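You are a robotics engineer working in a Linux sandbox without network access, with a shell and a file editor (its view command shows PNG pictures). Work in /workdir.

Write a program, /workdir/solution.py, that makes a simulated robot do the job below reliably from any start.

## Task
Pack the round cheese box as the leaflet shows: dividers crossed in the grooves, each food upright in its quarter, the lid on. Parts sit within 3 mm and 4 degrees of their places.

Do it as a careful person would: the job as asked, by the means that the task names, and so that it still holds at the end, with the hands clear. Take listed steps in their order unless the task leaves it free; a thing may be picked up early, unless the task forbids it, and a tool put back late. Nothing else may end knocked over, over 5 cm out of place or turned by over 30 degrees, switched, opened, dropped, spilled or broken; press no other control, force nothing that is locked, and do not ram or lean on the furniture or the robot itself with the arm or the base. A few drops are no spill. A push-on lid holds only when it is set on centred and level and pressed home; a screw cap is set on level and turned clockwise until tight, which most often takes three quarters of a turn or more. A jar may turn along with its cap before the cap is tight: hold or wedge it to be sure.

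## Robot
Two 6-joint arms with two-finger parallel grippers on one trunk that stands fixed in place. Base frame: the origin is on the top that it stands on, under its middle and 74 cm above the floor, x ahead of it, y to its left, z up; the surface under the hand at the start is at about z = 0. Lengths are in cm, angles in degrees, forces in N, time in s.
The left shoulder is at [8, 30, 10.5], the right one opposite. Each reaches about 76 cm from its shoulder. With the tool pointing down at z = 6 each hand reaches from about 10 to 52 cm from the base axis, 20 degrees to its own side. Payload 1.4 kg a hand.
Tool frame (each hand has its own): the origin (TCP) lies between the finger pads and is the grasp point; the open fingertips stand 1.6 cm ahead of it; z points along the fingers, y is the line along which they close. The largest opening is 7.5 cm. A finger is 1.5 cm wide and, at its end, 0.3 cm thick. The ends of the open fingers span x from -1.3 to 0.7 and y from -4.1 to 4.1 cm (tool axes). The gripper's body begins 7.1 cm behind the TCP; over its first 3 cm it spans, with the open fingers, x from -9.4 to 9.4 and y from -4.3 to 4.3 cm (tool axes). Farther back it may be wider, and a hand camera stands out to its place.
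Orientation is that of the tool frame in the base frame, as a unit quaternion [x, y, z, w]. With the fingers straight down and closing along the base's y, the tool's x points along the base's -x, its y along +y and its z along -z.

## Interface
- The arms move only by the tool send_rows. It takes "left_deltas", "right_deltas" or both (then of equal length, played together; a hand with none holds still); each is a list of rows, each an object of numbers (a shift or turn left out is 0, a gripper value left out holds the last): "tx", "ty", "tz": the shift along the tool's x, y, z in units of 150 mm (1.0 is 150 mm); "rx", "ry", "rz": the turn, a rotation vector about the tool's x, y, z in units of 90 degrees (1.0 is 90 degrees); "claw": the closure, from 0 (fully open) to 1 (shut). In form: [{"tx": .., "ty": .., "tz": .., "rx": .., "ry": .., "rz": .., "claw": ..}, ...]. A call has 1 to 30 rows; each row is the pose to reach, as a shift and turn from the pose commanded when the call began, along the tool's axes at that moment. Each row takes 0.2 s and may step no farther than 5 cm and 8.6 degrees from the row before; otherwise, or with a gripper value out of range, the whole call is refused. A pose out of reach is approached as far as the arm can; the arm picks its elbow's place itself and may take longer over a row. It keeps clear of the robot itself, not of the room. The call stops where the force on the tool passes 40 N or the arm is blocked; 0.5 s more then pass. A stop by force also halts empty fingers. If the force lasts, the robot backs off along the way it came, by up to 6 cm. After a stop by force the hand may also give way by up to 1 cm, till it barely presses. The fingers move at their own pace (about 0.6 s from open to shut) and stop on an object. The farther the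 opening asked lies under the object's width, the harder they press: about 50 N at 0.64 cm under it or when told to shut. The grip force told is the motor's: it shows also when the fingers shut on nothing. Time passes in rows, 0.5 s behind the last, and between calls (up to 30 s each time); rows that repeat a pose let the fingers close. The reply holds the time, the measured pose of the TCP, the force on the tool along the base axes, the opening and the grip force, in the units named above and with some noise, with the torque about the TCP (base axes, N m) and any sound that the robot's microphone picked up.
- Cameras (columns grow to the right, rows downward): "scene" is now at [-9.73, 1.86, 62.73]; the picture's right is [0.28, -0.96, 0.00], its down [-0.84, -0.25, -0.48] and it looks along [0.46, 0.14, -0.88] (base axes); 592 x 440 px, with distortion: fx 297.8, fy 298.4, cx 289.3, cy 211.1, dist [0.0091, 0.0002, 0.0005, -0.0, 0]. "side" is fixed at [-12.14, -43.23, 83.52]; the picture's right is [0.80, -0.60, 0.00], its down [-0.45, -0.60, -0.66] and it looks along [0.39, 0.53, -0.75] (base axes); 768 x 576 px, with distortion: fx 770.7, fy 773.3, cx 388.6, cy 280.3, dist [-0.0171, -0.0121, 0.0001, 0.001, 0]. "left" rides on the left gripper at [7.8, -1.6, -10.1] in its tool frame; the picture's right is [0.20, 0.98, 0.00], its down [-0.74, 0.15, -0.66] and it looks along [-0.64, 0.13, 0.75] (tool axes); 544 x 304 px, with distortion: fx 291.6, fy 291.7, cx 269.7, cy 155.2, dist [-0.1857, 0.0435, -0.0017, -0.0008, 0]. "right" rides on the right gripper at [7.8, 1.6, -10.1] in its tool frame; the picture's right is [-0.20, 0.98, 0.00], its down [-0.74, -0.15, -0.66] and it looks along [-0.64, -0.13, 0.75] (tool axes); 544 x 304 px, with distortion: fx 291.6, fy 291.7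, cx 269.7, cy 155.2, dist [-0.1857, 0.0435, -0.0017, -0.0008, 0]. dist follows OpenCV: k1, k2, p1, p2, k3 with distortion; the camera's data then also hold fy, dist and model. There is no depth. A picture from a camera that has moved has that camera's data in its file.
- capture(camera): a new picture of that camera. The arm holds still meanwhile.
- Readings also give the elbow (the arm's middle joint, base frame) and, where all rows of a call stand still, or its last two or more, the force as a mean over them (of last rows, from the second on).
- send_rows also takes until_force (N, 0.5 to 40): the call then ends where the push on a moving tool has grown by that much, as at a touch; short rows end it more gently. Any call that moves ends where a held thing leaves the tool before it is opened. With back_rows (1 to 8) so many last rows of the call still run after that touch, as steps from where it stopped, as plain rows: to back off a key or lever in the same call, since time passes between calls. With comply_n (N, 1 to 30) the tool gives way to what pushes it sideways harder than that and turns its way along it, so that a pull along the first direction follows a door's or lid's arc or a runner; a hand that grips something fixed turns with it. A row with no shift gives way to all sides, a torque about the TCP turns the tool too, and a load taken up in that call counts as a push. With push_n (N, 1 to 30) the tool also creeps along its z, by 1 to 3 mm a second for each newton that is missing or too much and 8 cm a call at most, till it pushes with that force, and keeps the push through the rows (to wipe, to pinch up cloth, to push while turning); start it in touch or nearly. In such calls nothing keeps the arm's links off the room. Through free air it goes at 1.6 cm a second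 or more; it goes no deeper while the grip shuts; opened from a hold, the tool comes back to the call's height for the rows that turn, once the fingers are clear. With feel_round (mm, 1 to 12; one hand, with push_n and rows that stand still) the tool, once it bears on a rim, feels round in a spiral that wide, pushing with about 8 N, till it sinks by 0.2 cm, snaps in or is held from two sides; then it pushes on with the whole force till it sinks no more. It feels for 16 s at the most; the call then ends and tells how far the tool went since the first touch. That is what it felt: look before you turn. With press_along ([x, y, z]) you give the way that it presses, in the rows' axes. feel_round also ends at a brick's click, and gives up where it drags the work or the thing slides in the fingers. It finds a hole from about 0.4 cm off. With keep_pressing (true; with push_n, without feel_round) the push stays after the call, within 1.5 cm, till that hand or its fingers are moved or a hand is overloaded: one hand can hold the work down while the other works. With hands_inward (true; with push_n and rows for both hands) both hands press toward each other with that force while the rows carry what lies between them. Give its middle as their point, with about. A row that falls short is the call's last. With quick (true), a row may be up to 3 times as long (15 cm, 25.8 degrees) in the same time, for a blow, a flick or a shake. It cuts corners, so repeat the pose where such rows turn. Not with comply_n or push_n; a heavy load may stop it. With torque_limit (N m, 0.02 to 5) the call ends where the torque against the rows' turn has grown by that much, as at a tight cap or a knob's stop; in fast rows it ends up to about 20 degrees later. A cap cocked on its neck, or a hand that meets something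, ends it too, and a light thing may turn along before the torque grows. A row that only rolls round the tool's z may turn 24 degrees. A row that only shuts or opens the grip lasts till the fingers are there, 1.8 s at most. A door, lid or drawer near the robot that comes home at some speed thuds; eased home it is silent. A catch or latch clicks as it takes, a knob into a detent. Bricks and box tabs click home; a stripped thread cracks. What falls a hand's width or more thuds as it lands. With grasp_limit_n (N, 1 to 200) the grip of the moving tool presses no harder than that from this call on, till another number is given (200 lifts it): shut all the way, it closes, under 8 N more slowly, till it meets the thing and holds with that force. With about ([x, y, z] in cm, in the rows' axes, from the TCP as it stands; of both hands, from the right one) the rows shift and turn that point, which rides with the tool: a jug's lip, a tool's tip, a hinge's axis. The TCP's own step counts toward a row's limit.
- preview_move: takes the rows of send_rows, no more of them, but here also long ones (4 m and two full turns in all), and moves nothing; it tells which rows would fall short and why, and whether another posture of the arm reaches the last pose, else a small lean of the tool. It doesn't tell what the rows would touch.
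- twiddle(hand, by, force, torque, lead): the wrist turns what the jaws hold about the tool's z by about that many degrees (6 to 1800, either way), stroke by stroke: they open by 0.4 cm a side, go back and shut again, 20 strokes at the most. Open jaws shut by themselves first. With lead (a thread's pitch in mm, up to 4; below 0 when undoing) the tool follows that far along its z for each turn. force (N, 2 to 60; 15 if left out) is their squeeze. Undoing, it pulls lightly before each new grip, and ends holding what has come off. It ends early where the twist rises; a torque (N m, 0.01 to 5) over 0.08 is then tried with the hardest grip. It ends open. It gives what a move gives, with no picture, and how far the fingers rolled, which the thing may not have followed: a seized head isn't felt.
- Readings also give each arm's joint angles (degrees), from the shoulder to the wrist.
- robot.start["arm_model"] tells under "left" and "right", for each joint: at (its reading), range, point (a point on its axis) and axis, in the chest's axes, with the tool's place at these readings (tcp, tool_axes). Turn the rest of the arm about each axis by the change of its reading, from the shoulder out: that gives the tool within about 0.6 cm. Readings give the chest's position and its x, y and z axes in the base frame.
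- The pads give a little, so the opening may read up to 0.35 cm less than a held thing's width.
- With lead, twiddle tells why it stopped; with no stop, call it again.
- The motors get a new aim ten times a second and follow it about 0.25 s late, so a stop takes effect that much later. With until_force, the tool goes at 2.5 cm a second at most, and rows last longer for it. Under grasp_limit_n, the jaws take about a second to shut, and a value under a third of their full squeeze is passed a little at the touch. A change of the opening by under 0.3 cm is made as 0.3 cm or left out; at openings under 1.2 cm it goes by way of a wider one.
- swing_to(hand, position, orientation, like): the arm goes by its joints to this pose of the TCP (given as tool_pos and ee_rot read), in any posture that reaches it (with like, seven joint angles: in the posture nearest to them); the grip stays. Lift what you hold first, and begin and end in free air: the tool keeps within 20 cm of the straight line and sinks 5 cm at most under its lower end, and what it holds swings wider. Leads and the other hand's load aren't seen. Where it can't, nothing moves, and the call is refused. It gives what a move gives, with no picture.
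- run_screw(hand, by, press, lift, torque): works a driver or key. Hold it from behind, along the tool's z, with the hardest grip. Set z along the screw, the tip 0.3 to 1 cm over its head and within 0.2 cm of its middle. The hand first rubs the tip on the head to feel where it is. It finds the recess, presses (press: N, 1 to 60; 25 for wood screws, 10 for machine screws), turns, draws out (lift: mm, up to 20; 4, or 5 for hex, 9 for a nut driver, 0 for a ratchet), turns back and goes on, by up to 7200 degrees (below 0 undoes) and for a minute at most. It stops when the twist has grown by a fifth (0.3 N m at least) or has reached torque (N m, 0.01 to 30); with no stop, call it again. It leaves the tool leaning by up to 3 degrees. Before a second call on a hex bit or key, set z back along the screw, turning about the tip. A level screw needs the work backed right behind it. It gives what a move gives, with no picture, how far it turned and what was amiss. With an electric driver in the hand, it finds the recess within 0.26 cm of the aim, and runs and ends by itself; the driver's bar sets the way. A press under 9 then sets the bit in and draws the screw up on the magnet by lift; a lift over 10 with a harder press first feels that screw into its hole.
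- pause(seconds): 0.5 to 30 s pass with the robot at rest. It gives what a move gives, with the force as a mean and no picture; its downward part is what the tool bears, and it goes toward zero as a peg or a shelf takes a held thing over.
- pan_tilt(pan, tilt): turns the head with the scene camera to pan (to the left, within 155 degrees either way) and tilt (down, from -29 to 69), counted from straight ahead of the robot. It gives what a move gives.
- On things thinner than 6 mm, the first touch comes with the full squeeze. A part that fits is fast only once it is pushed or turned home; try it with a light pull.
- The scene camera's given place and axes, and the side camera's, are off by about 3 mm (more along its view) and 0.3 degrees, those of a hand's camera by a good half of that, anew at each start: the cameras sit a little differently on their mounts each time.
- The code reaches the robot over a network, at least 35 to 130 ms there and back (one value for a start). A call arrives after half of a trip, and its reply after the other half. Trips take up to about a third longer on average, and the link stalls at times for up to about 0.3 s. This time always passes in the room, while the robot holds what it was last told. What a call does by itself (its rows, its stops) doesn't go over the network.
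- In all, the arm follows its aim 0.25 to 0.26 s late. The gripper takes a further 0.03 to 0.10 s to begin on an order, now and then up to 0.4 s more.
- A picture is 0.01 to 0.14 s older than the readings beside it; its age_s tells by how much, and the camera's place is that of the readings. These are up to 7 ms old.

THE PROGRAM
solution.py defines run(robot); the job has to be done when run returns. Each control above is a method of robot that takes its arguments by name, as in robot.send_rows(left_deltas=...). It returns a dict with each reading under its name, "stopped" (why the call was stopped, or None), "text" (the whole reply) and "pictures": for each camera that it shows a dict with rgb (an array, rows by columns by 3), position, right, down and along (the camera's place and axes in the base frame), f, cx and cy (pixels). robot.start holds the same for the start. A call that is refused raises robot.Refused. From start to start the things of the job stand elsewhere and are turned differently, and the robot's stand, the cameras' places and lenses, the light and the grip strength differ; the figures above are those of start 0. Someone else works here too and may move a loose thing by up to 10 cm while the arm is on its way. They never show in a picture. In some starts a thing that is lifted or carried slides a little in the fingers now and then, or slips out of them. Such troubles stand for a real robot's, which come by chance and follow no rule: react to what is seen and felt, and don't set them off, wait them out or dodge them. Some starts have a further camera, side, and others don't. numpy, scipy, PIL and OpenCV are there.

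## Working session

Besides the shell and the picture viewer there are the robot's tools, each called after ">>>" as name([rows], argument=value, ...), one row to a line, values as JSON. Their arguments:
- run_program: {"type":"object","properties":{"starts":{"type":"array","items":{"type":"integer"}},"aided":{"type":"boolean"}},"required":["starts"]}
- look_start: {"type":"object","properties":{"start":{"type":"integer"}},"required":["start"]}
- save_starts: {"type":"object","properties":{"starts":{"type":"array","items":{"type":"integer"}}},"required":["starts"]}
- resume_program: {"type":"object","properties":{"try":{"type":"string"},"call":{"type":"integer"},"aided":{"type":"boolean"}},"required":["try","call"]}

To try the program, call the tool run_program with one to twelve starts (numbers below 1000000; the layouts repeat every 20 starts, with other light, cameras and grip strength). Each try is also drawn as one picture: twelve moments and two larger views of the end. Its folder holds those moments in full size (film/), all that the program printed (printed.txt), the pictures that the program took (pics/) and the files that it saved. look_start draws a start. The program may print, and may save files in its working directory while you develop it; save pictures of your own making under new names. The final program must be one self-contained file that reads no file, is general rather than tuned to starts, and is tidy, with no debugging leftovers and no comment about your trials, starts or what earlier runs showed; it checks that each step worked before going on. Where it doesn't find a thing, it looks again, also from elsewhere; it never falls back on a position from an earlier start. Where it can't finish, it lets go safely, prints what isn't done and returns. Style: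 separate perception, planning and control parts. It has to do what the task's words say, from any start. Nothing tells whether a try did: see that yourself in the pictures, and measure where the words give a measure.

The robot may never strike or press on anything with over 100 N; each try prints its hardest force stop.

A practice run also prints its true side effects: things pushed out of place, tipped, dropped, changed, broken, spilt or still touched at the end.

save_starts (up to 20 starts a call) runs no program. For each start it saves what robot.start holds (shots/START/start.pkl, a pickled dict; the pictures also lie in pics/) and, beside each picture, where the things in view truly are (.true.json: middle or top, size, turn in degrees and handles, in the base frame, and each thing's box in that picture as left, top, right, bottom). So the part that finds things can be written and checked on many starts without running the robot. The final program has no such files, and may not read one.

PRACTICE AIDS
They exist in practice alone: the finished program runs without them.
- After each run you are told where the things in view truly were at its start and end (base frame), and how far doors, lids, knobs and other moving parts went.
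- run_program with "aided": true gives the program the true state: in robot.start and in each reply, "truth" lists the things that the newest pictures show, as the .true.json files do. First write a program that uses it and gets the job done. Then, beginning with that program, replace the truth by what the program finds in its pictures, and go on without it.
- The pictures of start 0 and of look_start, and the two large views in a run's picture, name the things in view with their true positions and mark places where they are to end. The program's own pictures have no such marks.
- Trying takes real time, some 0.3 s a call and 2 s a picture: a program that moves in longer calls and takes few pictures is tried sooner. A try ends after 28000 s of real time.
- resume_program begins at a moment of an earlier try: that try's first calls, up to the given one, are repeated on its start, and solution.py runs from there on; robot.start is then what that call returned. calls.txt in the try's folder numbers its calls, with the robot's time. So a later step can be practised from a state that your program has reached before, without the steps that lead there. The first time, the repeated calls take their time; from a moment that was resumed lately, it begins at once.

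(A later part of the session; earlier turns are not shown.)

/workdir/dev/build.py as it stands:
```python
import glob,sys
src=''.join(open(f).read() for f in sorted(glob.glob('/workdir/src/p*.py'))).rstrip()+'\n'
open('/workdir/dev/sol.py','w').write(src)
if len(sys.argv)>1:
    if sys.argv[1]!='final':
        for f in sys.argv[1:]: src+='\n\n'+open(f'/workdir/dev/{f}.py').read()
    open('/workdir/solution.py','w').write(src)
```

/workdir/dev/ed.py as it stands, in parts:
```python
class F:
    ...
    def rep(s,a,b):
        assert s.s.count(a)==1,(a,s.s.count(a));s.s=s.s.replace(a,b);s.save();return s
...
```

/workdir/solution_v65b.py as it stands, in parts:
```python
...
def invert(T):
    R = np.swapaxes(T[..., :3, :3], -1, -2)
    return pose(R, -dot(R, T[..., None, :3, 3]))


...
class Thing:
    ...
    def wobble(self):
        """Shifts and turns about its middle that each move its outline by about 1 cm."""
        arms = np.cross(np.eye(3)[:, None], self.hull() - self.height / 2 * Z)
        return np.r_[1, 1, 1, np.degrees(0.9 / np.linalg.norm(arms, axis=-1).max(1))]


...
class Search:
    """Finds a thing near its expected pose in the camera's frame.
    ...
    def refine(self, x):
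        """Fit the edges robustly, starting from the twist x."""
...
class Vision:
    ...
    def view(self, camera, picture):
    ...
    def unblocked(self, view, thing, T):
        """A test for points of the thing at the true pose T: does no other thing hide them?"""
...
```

```bash
cd /workdir/dev; python - <<'E'
from ed import F
f=F(2)
f.rep("""                spread = np.diag(np.square(size * part.wobble()))
                fit = Search(view, part, invert(view.pose) @ T, spread, self.unblocked(view, part, T)).refine(np.zeros(6))
""","""                spread, usable = np.diag(np.square(size * part.wobble())), self.unblocked(view, part, T)
                fit = Search(view, part, invert(view.pose) @ T, spread, usable).refine(np.zeros(6))
""")
E
cat ed.py; python build.py final; cd ..; awk 'length>120 {print FILENAME": "FNR": "length}' /workdir/solution.py; diff solution.py solution_v65b.py; sed -n '/^# Control/,$p' solution.py | head -c 29500
```

```text
class F:
    def __init__(s,n):
        import glob
        s.p=glob.glob(f'/workdir/src/p{n}*.py')[0] if isinstance(n,int) else n;s.s=open(s.p).read()
    def rep(s,a,b):
        assert s.s.count(a)==1,(a,s.s.count(a));s.s=s.s.replace(a,b);s.save();return s
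    def between(s,a,b,new):
        assert s.s.count(a)==1,(a,s.s.count(a))
        i=s.s.index(a);j=s.s.index(b,i+1) if b else len(s.s);s.s=s.s[:i]+new+s.s[j:];s.save();return s
    def save(s): open(s.p,'w').write(s.s)
1381,1382c1381,1382
<                 spread, usable = np.diag(np.square(size * part.wobble())), self.unblocked(view, part, T)
<                 fit = Search(view, part, invert(view.pose) @ T, spread, usable).refine(np.zeros(6))
---
>                 spread = np.diag(np.square(size * part.wobble()))
>                 fit = Search(view, part, invert(view.pose) @ T, spread, self.unblocked(view, part, T)).refine(np.zeros(6))
# Control
# ======================================================================================

class Arm:
    """Moves one hand to true poses, by way of the belief's calibration."""

    STIFFNESS = 6    # N per cm
    LEAST_FELT = 16  # N; the joints' friction hides smaller forces
    MOST_LAG = 1.0   # degrees by which a joint trails its command in free air
    NEAR_ENOUGH = (1.2, 1.2, 1.2, 4, 4, 4)  # to a pose that is out of reach

    def __init__(self, robot, belief, planner, hand):
        self.robot, self.belief, self.planner, self.hand = robot, belief, planner, hand
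        self.linkage = belief.linkages[hand]
        self.aim = belief.reading[hand]  # the pose last commanded
        self.trim = np.zeros(6)          # by how much the joints have trailed their command, beyond friction
        self.span = 0.0                  # the width of what it last closed on

    @property
    def pose(self):
        return self.belief.tool(self.hand)

    @property
    def opening(self):
        return self.belief.opening[self.hand]

    def joints(self, T=None):
        return self.linkage.solve(self.belief.reading[self.hand] if T is None else T)[0]

    def send(self, aims, opening=None, **options):
        """Command up to 30 poses; any stop but that at an awaited touch is a setback."""
        rows = [dict(zip(("tx", "ty", "tz", "rx", "ry", "rz"), move.tolist()))
                for move in untwist(invert(self.aim) @ aims) / (15, 15, 15, 90, 90, 90)]
        if opening is not None:
            rows[0]["claw"] = float(np.clip(1 - opening / MAX_OPENING, 0, 1))
        try:
            reply = self.robot.send_rows(**{self.hand + "_deltas": rows}, **options)
        except self.robot.Refused as refusal:
            raise Setback(f"a move of the {self.hand} hand was refused: {refusal}") from None
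        for hand in HANDS:
            self.belief.note_reading(hand, read_tool(reply, hand))
            self.belief.opening[hand] = reply[hand + "_grip_width"]
        reading, stopped = self.belief.reading[self.hand], reply["stopped"]
        if stopped and "as much as was asked" in stopped:
            move = untwist(invert(self.aim) @ aims[-1])
            progress = dot((invert(self.aim) @ reading)[:3, 3], unit(move[:3])) + 0.3
            self.aim = self.aim @ twist(move * progress / np.linalg.norm(move[:3]))
            return
        short = stopped or "out of reach" in reply["text"]
        self.aim = reading if short else aims[-1]
        if stopped or (np.abs(untwist(invert(self.aim) @ aims[-1])) > self.NEAR_ENOUGH).any():
            raise Setback(f"the {self.hand} hand was stopped: {stopped or 'out of reach'}")

    @staticmethod
    def drag(turns):
        """By how much friction keeps the joints behind their command after these turns."""
        return 0.25 * np.tanh(turns / 0.4)

    def aim_for(self, target):
        reading = self.belief.reading_for(self.hand, target)
        return self.linkage.turned(reading, self.trim + self.drag(self.joints(reading) - self.joints()))

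    def follow(self, aims, **options):
        """Move through free air; what the arm then trails beyond its friction is made up for from now on."""
        before = self.joints()
        for part in np.array_split(np.concatenate([aims, aims[-1:]]), len(aims) // 30 + 1):
            self.send(part, **options)
        lag = self.joints(self.aim) - self.joints() - self.drag(self.joints() - before)
        self.trim = np.clip(0.7 * self.trim + 0.3 * lag, -1.5, 1.5)

    def catch_up(self):
        """After a stop the robot's command is only roughly known; in free air the readings tell it again."""
        lag = self.joints(self.aim) - self.joints()
        self.aim = self.linkage.turned(self.aim, np.clip(lag, -self.MOST_LAG, self.MOST_LAG) - lag)
        self.trim = np.clip(self.trim, -self.MOST_LAG, self.MOST_LAG)

    def travel(self, target, **options):
        """Go a long way, round whatever is in between."""
        step = 2.6 if self.belief.load(self.hand) else 3.8
        self.follow(self.planner.route(self.hand, self.aim, self.aim_for(target), step), **options)
        self.catch_up()

    def retire(self):
        target = self.planner.rest_pose(self.hand)
        if np.linalg.norm(self.pose[:3, 3] - target[:3, 3]) > 4:
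            self.travel(target)

    def slide(self, target, step=1.5, **options):
        """Go in a straight line."""
        self.follow(straight(self.aim, self.aim_for(target), step), **options)

    def miss(self, target):
        """How far it is from the target, in one figure; height matters less."""
        shift, turn = self.pose[:3, 3] - target[:3, 3], untwist(invert(self.pose) @ target)[3:]
        return max(np.linalg.norm(shift * (1, 1, 0.4)), np.linalg.norm(turn) / 8)

    def settle(self, target, tolerance):
        """Work the arm against its friction until it is at the target."""
        trim = self.trim
        for _ in range(7):
            if self.miss(target) < tolerance:
                return
            self.slide(target, 1.0)
        self.trim = trim

    def push(self, target, force):
        """Go straight to the target and so far below it that the soft arm bears on it with this force."""
        aim = self.aim_for(raised(target, -force / self.STIFFNESS))
        self.send(straight(self.aim, aim, 0.5)[:30], until_force=max(force, self.LEAST_FELT))

    def rise(self, height):
        if height > 0.3:
            self.slide(raised(self.pose, height))
            self.catch_up()

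    def back_off(self):
        """Open a little, and draw back along the fingers."""
        self.open(self.opening + LET_GO)
        self.slide(self.pose @ pose(p=-STAND_OFF * Z))

    def open(self, opening):
        self.send(np.array([self.aim] * 2), opening)

    def close(self, width, force):
        """Shut the fingers; tells whether they have come to rest on something of this width."""
        self.span = width
        try:
            self.send(np.array([self.aim] * 7), 0, grasp_limit_n=force)
            for _ in range(3):
                before = self.opening
                self.send(self.aim[None])
                if abs(self.opening - before) < 0.06:
                    break
        except Setback:
            return False
        return self.holds()

    def holds(self):
        return max(self.span - 0.6, 0.15) < self.opening < self.span + 0.3


# ======================================================================================
# The job
# ======================================================================================

GRIPPED = np.array([0.06, 0.3, 0.04, 1.5, 0.4, 1.5])     # how far the fingers move a part as they close
SET_DOWN = np.array([0.1, 0.1, 0.12, 1, 1, 0.5])         # and as they open
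IN_GROOVES = np.array([0.07, 0.04, 0.1, 0.3, 0.3, 0.3])  # how far a divider may be off its seat when let go
DROP = 0.2  # from which a food is let go, so that the floor doesn't hinder its placing
ATTEMPTS = 14


class Job:
    def __init__(self, robot):
        self.belief = Belief(robot.start, {hand: Linkage(robot.start, hand) for hand in HANDS})
        self.vision, self.planner = Vision(robot, self.belief), Planner(self.belief)
        self.arms = {hand: Arm(robot, self.belief, self.planner, hand) for hand in HANDS}
        self.box, self.leaflet, self.parts = Box(), Leaflet(), leaflet_steps()
        self.dividers, self.foods, self.lid = self.parts[:2], self.parts[2:-1], self.parts[-1]
        self.calibrated = set()  # hands that have had a good look at the box
        self.box_place = None    # where the box stood when it was last found
        self.doubtful = set()    # parts that were lost and have been found again only from afar
        self.origins = {}        # where each part was last picked up

    # ---- looking

    def leeway(self, thing):
        """How far the thing may have shifted unnoticed."""
        if self.belief.carrier[thing] in HANDS:
            return SLIPPED
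        return WEDGED if self.belief.carrier[thing] is self.box and thing not in self.foods else NUDGED

    def read(self, view, *subjects, doubt=1.0):
        """Update all that the picture shows; tells for each subject whether it was seen."""
        belief, seen = self.belief, {}
        others = [thing for thing in belief.things()
                  if thing not in (*subjects, self.leaflet, *self.doubtful) and belief.carrier[thing] not in HANDS]
        for thing in sorted([*others, *subjects], key=lambda thing: thing is not self.box):
            seen[thing] = self.vision.observe(view, thing, self.leeway(thing) * doubt * (thing in subjects))
            if seen[thing] is False and thing in subjects:
                seen[thing] = self.vision.observe(view, thing, 3 * self.leeway(thing)) or False
        if np.linalg.norm(belief.middle(self.box) - self.box_place) > MOVED:
            self.doubt_grooves()
            raise Setback("the box has been moved")
        return [seen[thing] for thing in subjects]

    def doubt_grooves(self):
        """The box is in a new place and may have been turned too, so its grooves have to be found anew."""
        self.box.grooves_known, self.box_place = False, self.belief.middle(self.box)
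        self.calibrated.clear()

    def look(self, camera, *subjects, **options):
        return self.read(self.vision.capture(camera), *subjects, **options)

    def expect(self, camera, *subjects, **options):
        """Take a picture, which must not deny any of the subjects."""
        view = self.vision.capture(camera)
        for thing, seen in zip(subjects, self.read(view, *subjects, **options)):
            if seen is False and self.belief.carrier[thing] not in HANDS:
                self.belief.forget(thing)
                raise Setback(f"the {thing.name} is not where it was expected")
        return view

    def check_room(self, view, point):
        """Make sure that no food has been moved to where the fingers are going."""
        for food in self.foods:
            stands_loose = self.belief.carrier[food] is None and food not in self.doubtful
            if stands_loose and not self.vision.over_box(point) and self.vision.intrudes(view, food, point):
                self.belief.forget(food)
                raise Setback(f"the {food.name} has been moved")

    def face(self, hand, target, distance, turn=0, pitch=25):
        """Bring an empty hand's camera to bear on the target; False if that can't be done."""
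        viewpoint = None if self.belief.load(hand) else self.planner.viewpoint(hand, target, distance, turn, pitch)
        if viewpoint is not None:
            with suppress(NoRoute):
                self.arms[hand].travel(viewpoint, opening=MAX_OPENING)
                return True
        return False

    def rest(self, hand):
        """Take the hand out of the way; the other one goes first if it has to."""
        try:
            self.arms[hand].retire()
        except NoRoute:
            self.arms[other_hand(hand)].retire()
            self.arms[hand].retire()

    def vantages(self):
        """Pictures of the table: from the head, then from the hands as they go over it."""
        for hand in HANDS:
            self.rest(hand)
        yield self.vision.overview()
        for hand, bearings in (("left", (60, 20, -20, -55)), ("right", (15, 45))):
            for bearing in bearings:
                if self.face(hand, self.belief.linkages[hand].base + 30 * level(bearing), 32):
                    yield self.vision.capture(hand)
                    yield self.vision.capture("scene")
            self.rest(hand)

    def missing(self):
        return [thing for thing in (self.box, self.leaflet, *self.parts)
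                if thing in self.belief.lost or thing not in self.belief.carrier]

    def find(self, view, thing):
        """Look for a missing thing where it last rested, and then everywhere."""
        belief, vision = self.belief, self.vision
        seen_before, dropped = thing in belief.carrier, thing in belief.dropped
        if seen_before and not dropped and vision.observe(view, thing, self.leeway(thing)):
            belief.lost.discard(thing)
        elif seen_before and thing in self.parts:
            T = vision.locate([view], thing, vision.spots(thing))
            if T is not None and vision.adopt(view, thing, T):
                self.doubtful.add(thing)
        elif vision.discover(view, thing, vision.spots(thing)) and thing is self.box:
            self.doubt_grooves()

    def survey(self):
        """Search for the missing things, and check that the loose ones are where they were."""
        belief = self.belief
        unchecked = [thing for thing in belief.things() if belief.carrier[thing] is None]
        for view in self.vantages():
            for thing in self.missing():
                self.find(view, thing)
            while unchecked:
                thing = unchecked.pop()
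                if self.vision.observe(view, thing) is False:
                    belief.forget(thing)
                    self.find(view, thing)
            if not self.missing():
                return
        raise Setback("not to be seen: " + ", ".join(thing.name for thing in self.missing()))

    def calibrate(self, hand):
        """Let the hand look at the box from a few sides, which tells the errors of its readings."""
        self.rest(other_hand(hand))
        aligned, doubt = False, 0 if self.calibrated else 45
        for turn, pitch, distance in ((0, 22, 27), (40, 15, 23), (-40, 25, 24)):
            if self.face(hand, self.belief.middle(self.box), distance, turn, pitch):
                aligned = aligned or self.vision.find_grooves(self.vision.capture(hand), self.box, doubt)
                self.expect(hand, self.box)
        if not aligned:
            raise Setback("the grooves of the box are not to be seen")
        self.calibrated.add(hand)

    def examine(self, part):
        """Tell from several sides how a part has come to rest, and check that from one more."""
        belief, vision = self.belief, self.vision
        middle = belief.middle(part)
        hand = self.planner.nearest_hand(middle)
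< truncated lines 307-314 >
...     vision.tried.setdefault(part, []).append((middle, 0.25 if T is None else 0.05))
        if T is not None and vision.adopt(views[-1], part, T):
            if part in self.dividers:
                vision.find_notch(views, part)
            self.face(hand, belief.middle(part), 16 + part.radius, 20, 25)
            if self.look(hand, part)[0]:
                self.doubtful.discard(part)
                if part in self.dividers:
                    vision.lay_flat(part)
                return
        belief.forget(part)
        raise Setback(f"the {part.name} is not where it seemed to be")

    def inspect(self):
        """Look at the foods in the box from several sides."""
        hand = self.planner.nearest_hand(self.belief.middle(self.box))
        foods = unseen = [food for food in self.foods if self.is_in_box(food)]
        self.rest(other_hand(hand))
        for turn in (70, 0, -70):
            if self.face(hand, self.belief.middle(self.box) + Z, 21, turn, 5):
                box_seen, *seen = self.look(hand, self.box, *foods)
                if box_seen is False:
                    raise Setback("the box is not where it was expected")
                unseen = [food for food, sight in zip(foods, seen) if food in unseen and not sight]
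        for food in unseen:
            self.belief.forget(food)
        if unseen:
            raise Setback("not in its quarter: " + ", ".join(food.name for food in unseen))

    def confirm(self, hand, part):
        """Look from a corner of the cross whether a divider or the lid is home."""
        T = self.belief.place(self.box)
        corner = heading(T[:, 0]) + 45 - heading(T[:3, 3] - self.belief.linkages[hand].base)
        self.face(hand, T[:3, 3], 28, wrap(corner, 90))
        self.expect(hand, self.box, part)
        if not self.fits(part):
            raise Setback(f"the {part.name} is not home")

    def seat(self, part):
        return self.belief.place(self.box) @ part.seat

    def misfit(self, part):
        """How far the part is from its seat: sideways, in height and in degrees."""
        T = invert(part.seat) @ self.belief.relative(part, self.box)
        turn = abs(wrap(heading(T[:, 0]), part.symmetry)) if part.symmetry else 0
        lean = np.degrees(np.arctan2(np.hypot(*T[:2, 2] * part.lean), T[2, 2]))
        return np.array([np.hypot(*T[:2, 3]), T[2, 3], np.hypot(lean, turn)])

    def fits(self, part, allowance=1.0):
        return (self.misfit(part) < allowance * np.array(part.tolerance)).all()

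    def is_in_box(self, part):
        return part in self.belief.things() and self.belief.carrier[part] is self.box

    def is_packed(self, part, allowance=1.0):
        return self.is_in_box(part) and self.fits(part, allowance)

    # ---- taking and releasing a part

    def transfer(self, part, carrier, sigma):
        self.belief.hand_over(part, carrier, sigma)
        self.belief.dropped.discard(part)
        self.belief.lost_along.pop(part, None)
        self.vision.tried.pop(part, None)
        self.box.filled = {divider.yaw for divider in self.dividers if self.is_in_box(divider)}

    def take(self, part, grasp, back, far):
        """Close in on the part from this far in the direction back, looking on the way, and grip it."""
        belief, arm, hand = self.belief, self.arms[grasp.hand], grasp.hand
        belief.hand_over(part, belief.carrier[part], turn=grasp.turn)

        def target(distance=0.0):
            return pose(p=distance * back) @ belief.place(part) @ grasp.grip

        def shortfall():
            return dot(arm.pose[:3, 3] - target()[:3, 3], back)

        width, squeeze, sway = grasp.kind.width, grasp.kind.squeeze, grasp.kind.sway
        near = ((apply(belief.place(part), part.hull()) - apply(target(), TIP[None])) @ back).max() + 0.9
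        arm.travel(target(far), opening=MAX_OPENING)
        self.check_room(self.expect(hand, part), target()[:3, 3])
        opening = self.planner.opening(hand, target(), part, width)
        arm.slide(target(near), opening=opening)
        self.expect(hand, part, doubt=0.2)
        arm.settle(target(near), (opening - width) / 8)
        arm.slide(target(), 0.8)
        if shortfall() < 0.9:
            arm.settle(target(), grasp.kind.tolerance)
        if shortfall() > 0.6 or not arm.close(width, squeeze):
            arm.open(opening)
            if belief.carrier[part] not in HANDS:
                belief.forget(part)
            raise Setback(f"the fingers did not get hold of the {part.name}")
        self.transfer(part, hand, GRIPPED + (0, 0, 0, sway, 0, 0))
        slid = twist(untwist(belief.relative(part, hand) @ grasp.grip) * (1, 0, 1, 0, 1, 0))
        belief.constrain(part, hand, slid, [FREE, 0.02, FREE, sway, FREE, 0.25], grasp.grip)

    def shove(self, divider):
        """Push a lying divider along by one end, so that the fingers may get round it."""
        touch = self.planner.shove(divider)
        if touch is not None:
            arm, frame = self.arms[touch.hand], self.belief.place(divider) @ touch.turn
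            T = frame @ touch.grip
            self.rest(other_hand(touch.hand))
            arm.travel(raised(T, self.planner.free_height()), opening=touch.kind.width + divider.play[0])
            arm.slide(raised(T, 1))
            arm.settle(raised(T, 1), 0.15)
            arm.slide(T, 0.5)
            arm.slide(pose(p=-(SHOVE + 0.5) * frame[:3, 0]) @ T, 0.6)
            self.lift(touch.hand)

    def pick(self, part):
        """Grip the part where it rests, if possible in a way that also does for its seat."""
        belief, planner = self.belief, self.planner
        if part in self.doubtful:
            self.examine(part)
        self.origins[part] = origin = belief.place(part)
        belief.racks = belief.racks or [Rack(belief.place(divider)) for divider in self.dividers]
        grasp = planner.grasp(part, origin, self.seat(part)) or planner.rescue(part, self.seat(part))
        if grasp is None:
            self.doubtful.add(part)
            if part in self.dividers:
                self.shove(part)
            raise Setback(f"no hand could get at the {part.name}")
        self.rest(other_hand(grasp.hand))
        T = origin @ grasp.turn @ grasp.grip
        back = unit(Z - T[2, 1] * T[:3, 1])
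        self.take(part, grasp, back, (planner.free_height() + 0.5 - apply(T, TIP[None])[0, 2]) / back[2])

    def lift(self, hand):
        """Rise until the hand and its load are above the things."""
        arm, load = self.arms[hand], self.belief.load(hand)
        low = apply(arm.pose, finger_edges(arm.opening))[:, 2].min()
        if load:
            low = min(low, lowest(load, self.belief.place(load)) - SAG)
        arm.rise(self.planner.free_height() - low)

    def check_hold(self, part, *also):
        """Make sure that the part is still held, and see how it sits in the fingers."""
        hand = self.belief.carrier[part]
        if not self.arms[hand].holds():
            raise Setback(f"the {part.name} slipped out")
        self.expect(hand, *also, part)

    def is_held_well(self, part):
        return apply(self.belief.relative(self.belief.carrier[part], part), TIP[None])[0, 2] < part.height - 0.6

    def holder(self, part):
        return self.arms[self.belief.carrier[part]]

    def tool_over(self, part, goal, height=0.0):
        """The tool pose that brings the held part to this height over the goal."""
        return raised(goal @ self.belief.relative(self.belief.carrier[part], part), height)

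    def carry(self, part, goal, *also):
        height = self.planner.free_height(laden=True) - lowest(part, goal)
        self.holder(part).travel(self.tool_over(part, goal, height))
        self.check_hold(part, *also)

    def let_go(self, part, carrier):
        arm = self.holder(part)
        opening = self.planner.opening(arm.hand, arm.pose, part, arm.span)
        self.transfer(part, carrier, SET_DOWN)
        arm.open(opening)
        self.lift(arm.hand)

    def stand(self, part, carrier, floor):
        """Release the part, which comes to stand upright on a floor of this height."""
        self.let_go(part, carrier)
        T = self.belief.relative(part, carrier)
        upright = pose(about(Z, heading(T[:, 0])), (*T[:2, 3], floor))
        self.belief.constrain(part, carrier, upright, [FREE, FREE, 0.02, 0.15, 0.15, FREE])

    def set_aside(self, part, place):
        arm, goal = self.holder(part), place @ self.planner.turn_for(part, place)
        self.carry(part, goal)
        arm.slide(self.tool_over(part, goal, DROP), 0.8)
        arm.settle(self.tool_over(part, goal, DROP), 0.15)
        self.stand(part, None, place[2, 3])

    def pass_on(self, part):
        """Hand the part to the other hand, in the air."""
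        giver = self.holder(part)
        offer, grasp = self.planner.meeting(part, self.seat(part))
        giver.travel(offer)
        self.check_hold(part)
        self.belief.unsettle(part, GRIPPED)
        self.take(part, grasp, -(self.belief.place(part) @ grasp.turn @ grasp.grip)[:3, 2], STAND_OFF)
        giver.back_off()

    # ---- seating a part

    def place_food(self, food, turn):
        arm, above = self.holder(food), Box.height - 0.2
        self.carry(food, self.seat(food) @ turn, self.box)
        arm.slide(self.tool_over(food, self.seat(food) @ turn, above))
        arm.settle(self.tool_over(food, self.seat(food) @ turn, above), 0.15)
        self.check_hold(food, self.box)
        self.set_food(food, turn)

    def set_food(self, food, turn):
        """Stand the held food on its seat, from over its quarter or from within it."""
        arm = self.holder(food)
        arm.slide(self.tool_over(food, self.seat(food) @ turn, 0.6), 1.0)
        self.look(arm.hand, self.box)
        arm.settle(self.tool_over(food, self.seat(food) @ turn, DROP), 0.06)
        self.stand(food, self.box, Box.floor)
        self.look(arm.hand, self.box, food)

    def line_up(self, part, turn, witness="scene"):
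        """Hold a divider or the lid exactly over its seat, just short of entering."""
        arm = self.holder(part)

        def target():
            return self.tool_over(part, self.seat(part) @ turn, part.entry - part.seat[2, 3] + 0.5)

        arm.slide(target())
        self.check_hold(part, self.box)
        self.look(witness, self.box, part)
        arm.settle(target(), 0.07)
        if arm.miss(target()) > 0.35:
            raise Setback(f"the {part.name} could not be lined up")

    def witness(self, divider):
        """A camera that sees the held divider from the side, as that of the holding hand does not."""
        belief, hand = self.belief, other_hand(self.belief.carrier[divider])
        middle, normal = belief.middle(divider), belief.place(divider)[:3, 1]
        if abs(unit(belief.head[:3, 3] - middle) @ normal) > 0.35 and self.look("scene", divider)[0]:
            return "scene"
        broadside = wrap(heading(normal) - heading(middle - belief.linkages[hand].base), 180)
        return hand if self.face(hand, middle - 3 * Z, 28, broadside, 35) else "scene"

    def enter(self, divider, turn, witness):
        """Lower the divider until its corners are in the grooves; False if it catches."""
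        entry = divider.entry - Box.floor
        self.belief.unsettle(divider, SLIPPED)
        self.look(witness, self.box, divider)
        self.line_up(divider, turn, witness)
        self.holder(divider).slide(self.tool_over(divider, self.seat(divider) @ turn, entry - 1), 0.5)
        self.check_hold(divider, self.box)
        self.look(witness, self.box, divider)
        _, height, angle = self.misfit(divider)
        return height < entry - 0.5 and angle < 2.5

    def place_divider(self, divider, turn):
        arm = self.holder(divider)
        self.carry(divider, self.seat(divider) @ turn, self.box)
        self.expect("scene", self.box)
        witness = self.witness(divider)
        for force in (5, 8, 12):
            if self.enter(divider, turn, witness):
                arm.push(self.tool_over(divider, self.seat(divider) @ turn), force)
                self.look(arm.hand, self.box, divider)
            if self.misfit(divider)[1] < divider.height / 4:
                self.let_go(divider, self.box)
                self.belief.put(divider, divider.seat, IN_GROOVES, self.box)
                self.rest(other_hand(arm.hand))
                self.confirm(arm.hand, divider)
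                self.belief.put(divider, divider.seat, IN_GROOVES, self.box)
                return
            self.lift(arm.hand)
        raise Setback(f"the {divider.name} did not go into its grooves")

    def lid_is_on(self):
        return (self.misfit(self.lid) < (self.lid.tolerance[0], 0.6, 3)).all()

    def place_lid(self, lid, turn):
        self.carry(lid, self.seat(lid) @ turn, self.box)
        self.expect("scene", self.box)
        for force in (20, 25, 30):
            self.line_up(lid, turn)
            self.press_lid(self.tool_over(lid, self.seat(lid) @ turn), force)
            if self.lid_is_on():
                self.leave_lid()
                return
        raise Setback("the lid did not go on")

    def press_lid(self, home, force):
        arm = self.holder(self.lid)
        arm.push(home, force)
        self.look(arm.hand, self.lid)

    def leave_lid(self):
        hand = self.belief.carrier[self.lid]
        self.let_go(self.lid, self.box)
        self.confirm(hand, self.lid)

    def pack(self, part):
        """Bring the part to its seat; where one grip won't do, by way of a tray or of the other hand."""
        belief, planner = self.belief, self.planner
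        place = self.place_food if part in self.foods else self.place_lid if part is self.lid else self.place_divider
        for _ in range(4):
            if belief.carrier[part] not in HANDS:
                self.pick(part)
            if part is self.lid and self.lid_is_on():
                self.press_lid(raised(self.holder(part).pose, -self.misfit(part)[1]), 32)
                return self.leave_lid()
            if part in self.foods and self.fits(part, 3):
                return self.set_food(part, pose(about(Z, heading(belief.relative(part, self.box)[:, 0]))))
            self.lift(belief.carrier[part])
            self.rest(other_hand(belief.carrier[part]))
            self.check_hold(part)
            if part in self.dividers:
                self.look("scene", part)
            turn = planner.turn_for(part, self.seat(part))
            if turn is not None and (self.is_held_well(part) or not part.stands):
                return place(part, turn)
            spot = None
            if part.stands:
                spot = planner.relay(part, self.seat(part), self.origins[part], self.vision.bare_spots(part))
            if spot is None:
                self.pass_on(part)
            else:
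                self.set_aside(part, spot)
        raise Setback(f"the {part.name} can't be brought to its place")

    def p
```

```bash
cd /workdir; tail -n 100 solution.py; python -m pyflakes solution.py 2>&1 | head; grep -n "print(" solution.py; grep -n -i -E "start [0-9]|trial|run [0-9]|debug|todo|open\(" solution.py | head -20; cp solution.py solution_v65_final.py; rm -rf src_v65c; cp -r src src_v65c
```

```text
                return self.set_food(part, pose(about(Z, heading(belief.relative(part, self.box)[:, 0]))))
            self.lift(belief.carrier[part])
            self.rest(other_hand(belief.carrier[part]))
            self.check_hold(part)
            if part in self.dividers:
                self.look("scene", part)
            turn = planner.turn_for(part, self.seat(part))
            if turn is not None and (self.is_held_well(part) or not part.stands):
                return place(part, turn)
            spot = None
            if part.stands:
                spot = planner.relay(part, self.seat(part), self.origins[part], self.vision.bare_spots(part))
            if spot is None:
                self.pass_on(part)
            else:
                self.set_aside(part, spot)
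        raise Setback(f"the {part.name} can't be brought to its place")

    def pack_food(self, food):
        """Pack the food, and once more if it is then seen to be off its place."""
        for allowance in (0.6, 0.8, 1.0):
            self.pack(food)
            self.inspect()
            if self.fits(food, allowance):
                return
        raise Setback(f"the {food.name} is off its place")

    # ---- the whole job

    def next_part(self):
        """The part in hand, or else the first that isn't packed; None when all are."""
        held = [part for part in self.parts if self.belief.carrier[part] in HANDS]
        return next(iter(held or [part for part in self.parts if not self.is_packed(part)]), None)

    def withdraw(self):
        """Take both hands away from whatever they were doing, and note what they have lost."""
        belief = self.belief
        for hand, arm in self.arms.items():
            if belief.load(hand) and not arm.holds():
                belief.forget(belief.load(hand))
        for hand, arm in self.arms.items():
            if not belief.load(hand) and np.linalg.norm(belief.relative(hand, other_hand(hand))[:3, 3]) < STAND_OFF + 1:
                arm.back_off()
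            if not (belief.load(hand) is self.lid and self.lid_is_on()):
                with suppress(Setback):
                    self.lift(hand)

    def work(self):
        """Do whatever is still to be done."""
        self.withdraw()
        if self.missing() or not any(self.belief.load(hand) for hand in HANDS):
            self.survey()
        for hand in reversed(HANDS):
            if not (hand in self.calibrated or self.belief.load(hand) or self.is_in_box(self.lid)):
                self.calibrate(hand)
        while part := self.next_part():
            if part in self.foods:
                self.pack_food(part)
            else:
                self.pack(part)
            self.planner.variety = 0
        for hand in HANDS:
            self.rest(hand)
        self.expect("scene", self.lid)

    def give_up(self):
        """Put back whatever is held, lowering it until it touches, and tell what is left undone."""
        undone = [part.name for part in self.parts if not self.is_packed(part, 1.2)]
        print("Not done:", ", ".join(undone) or "the last check")
        for hand, arm in self.arms.items():
            load = self.belief.load(hand)
            if load:
                with suppress(Setback):
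                    self.lift(hand)
                    self.carry(load, self.origins[load])
                with suppress(Setback):
                    arm.push(raised(arm.pose, TRAY_FLOOR - lowest(load, self.belief.place(load))), 3)
                with suppress(Setback):
                    self.let_go(load, None)
            with suppress(Setback):
                self.lift(hand)
                self.rest(hand)

    def run(self):
        with suppress(Setback):
            for arm in self.arms.values():
                yaw = tool_angles(arm.pose)[0]
                arm.slide(tool_pose(arm.pose[:3, 3] - 14 * level(yaw) + 2 * Z, yaw, 10), 3)
        for _ in range(ATTEMPTS):
            try:
                self.work()
                return
            except (Setback, ArithmeticError, LookupError, ValueError) as setback:
                print(f"Setback: {setback}")
                self.planner.variety = min(self.planner.variety + 0.3, 1.2)
        self.give_up()


def run(robot):
    Job(robot).run()
python3.13: No module named pyflakes
2405:        print("Not done:", ", ".join(undone) or "the last check")
2430:                print(f"Setback: {setback}")
1859:        self.open(self.opening + LET_GO)
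1862:    def open(self, opening):
2128:            arm.open(opening)
2202:        arm.open(opening)
```

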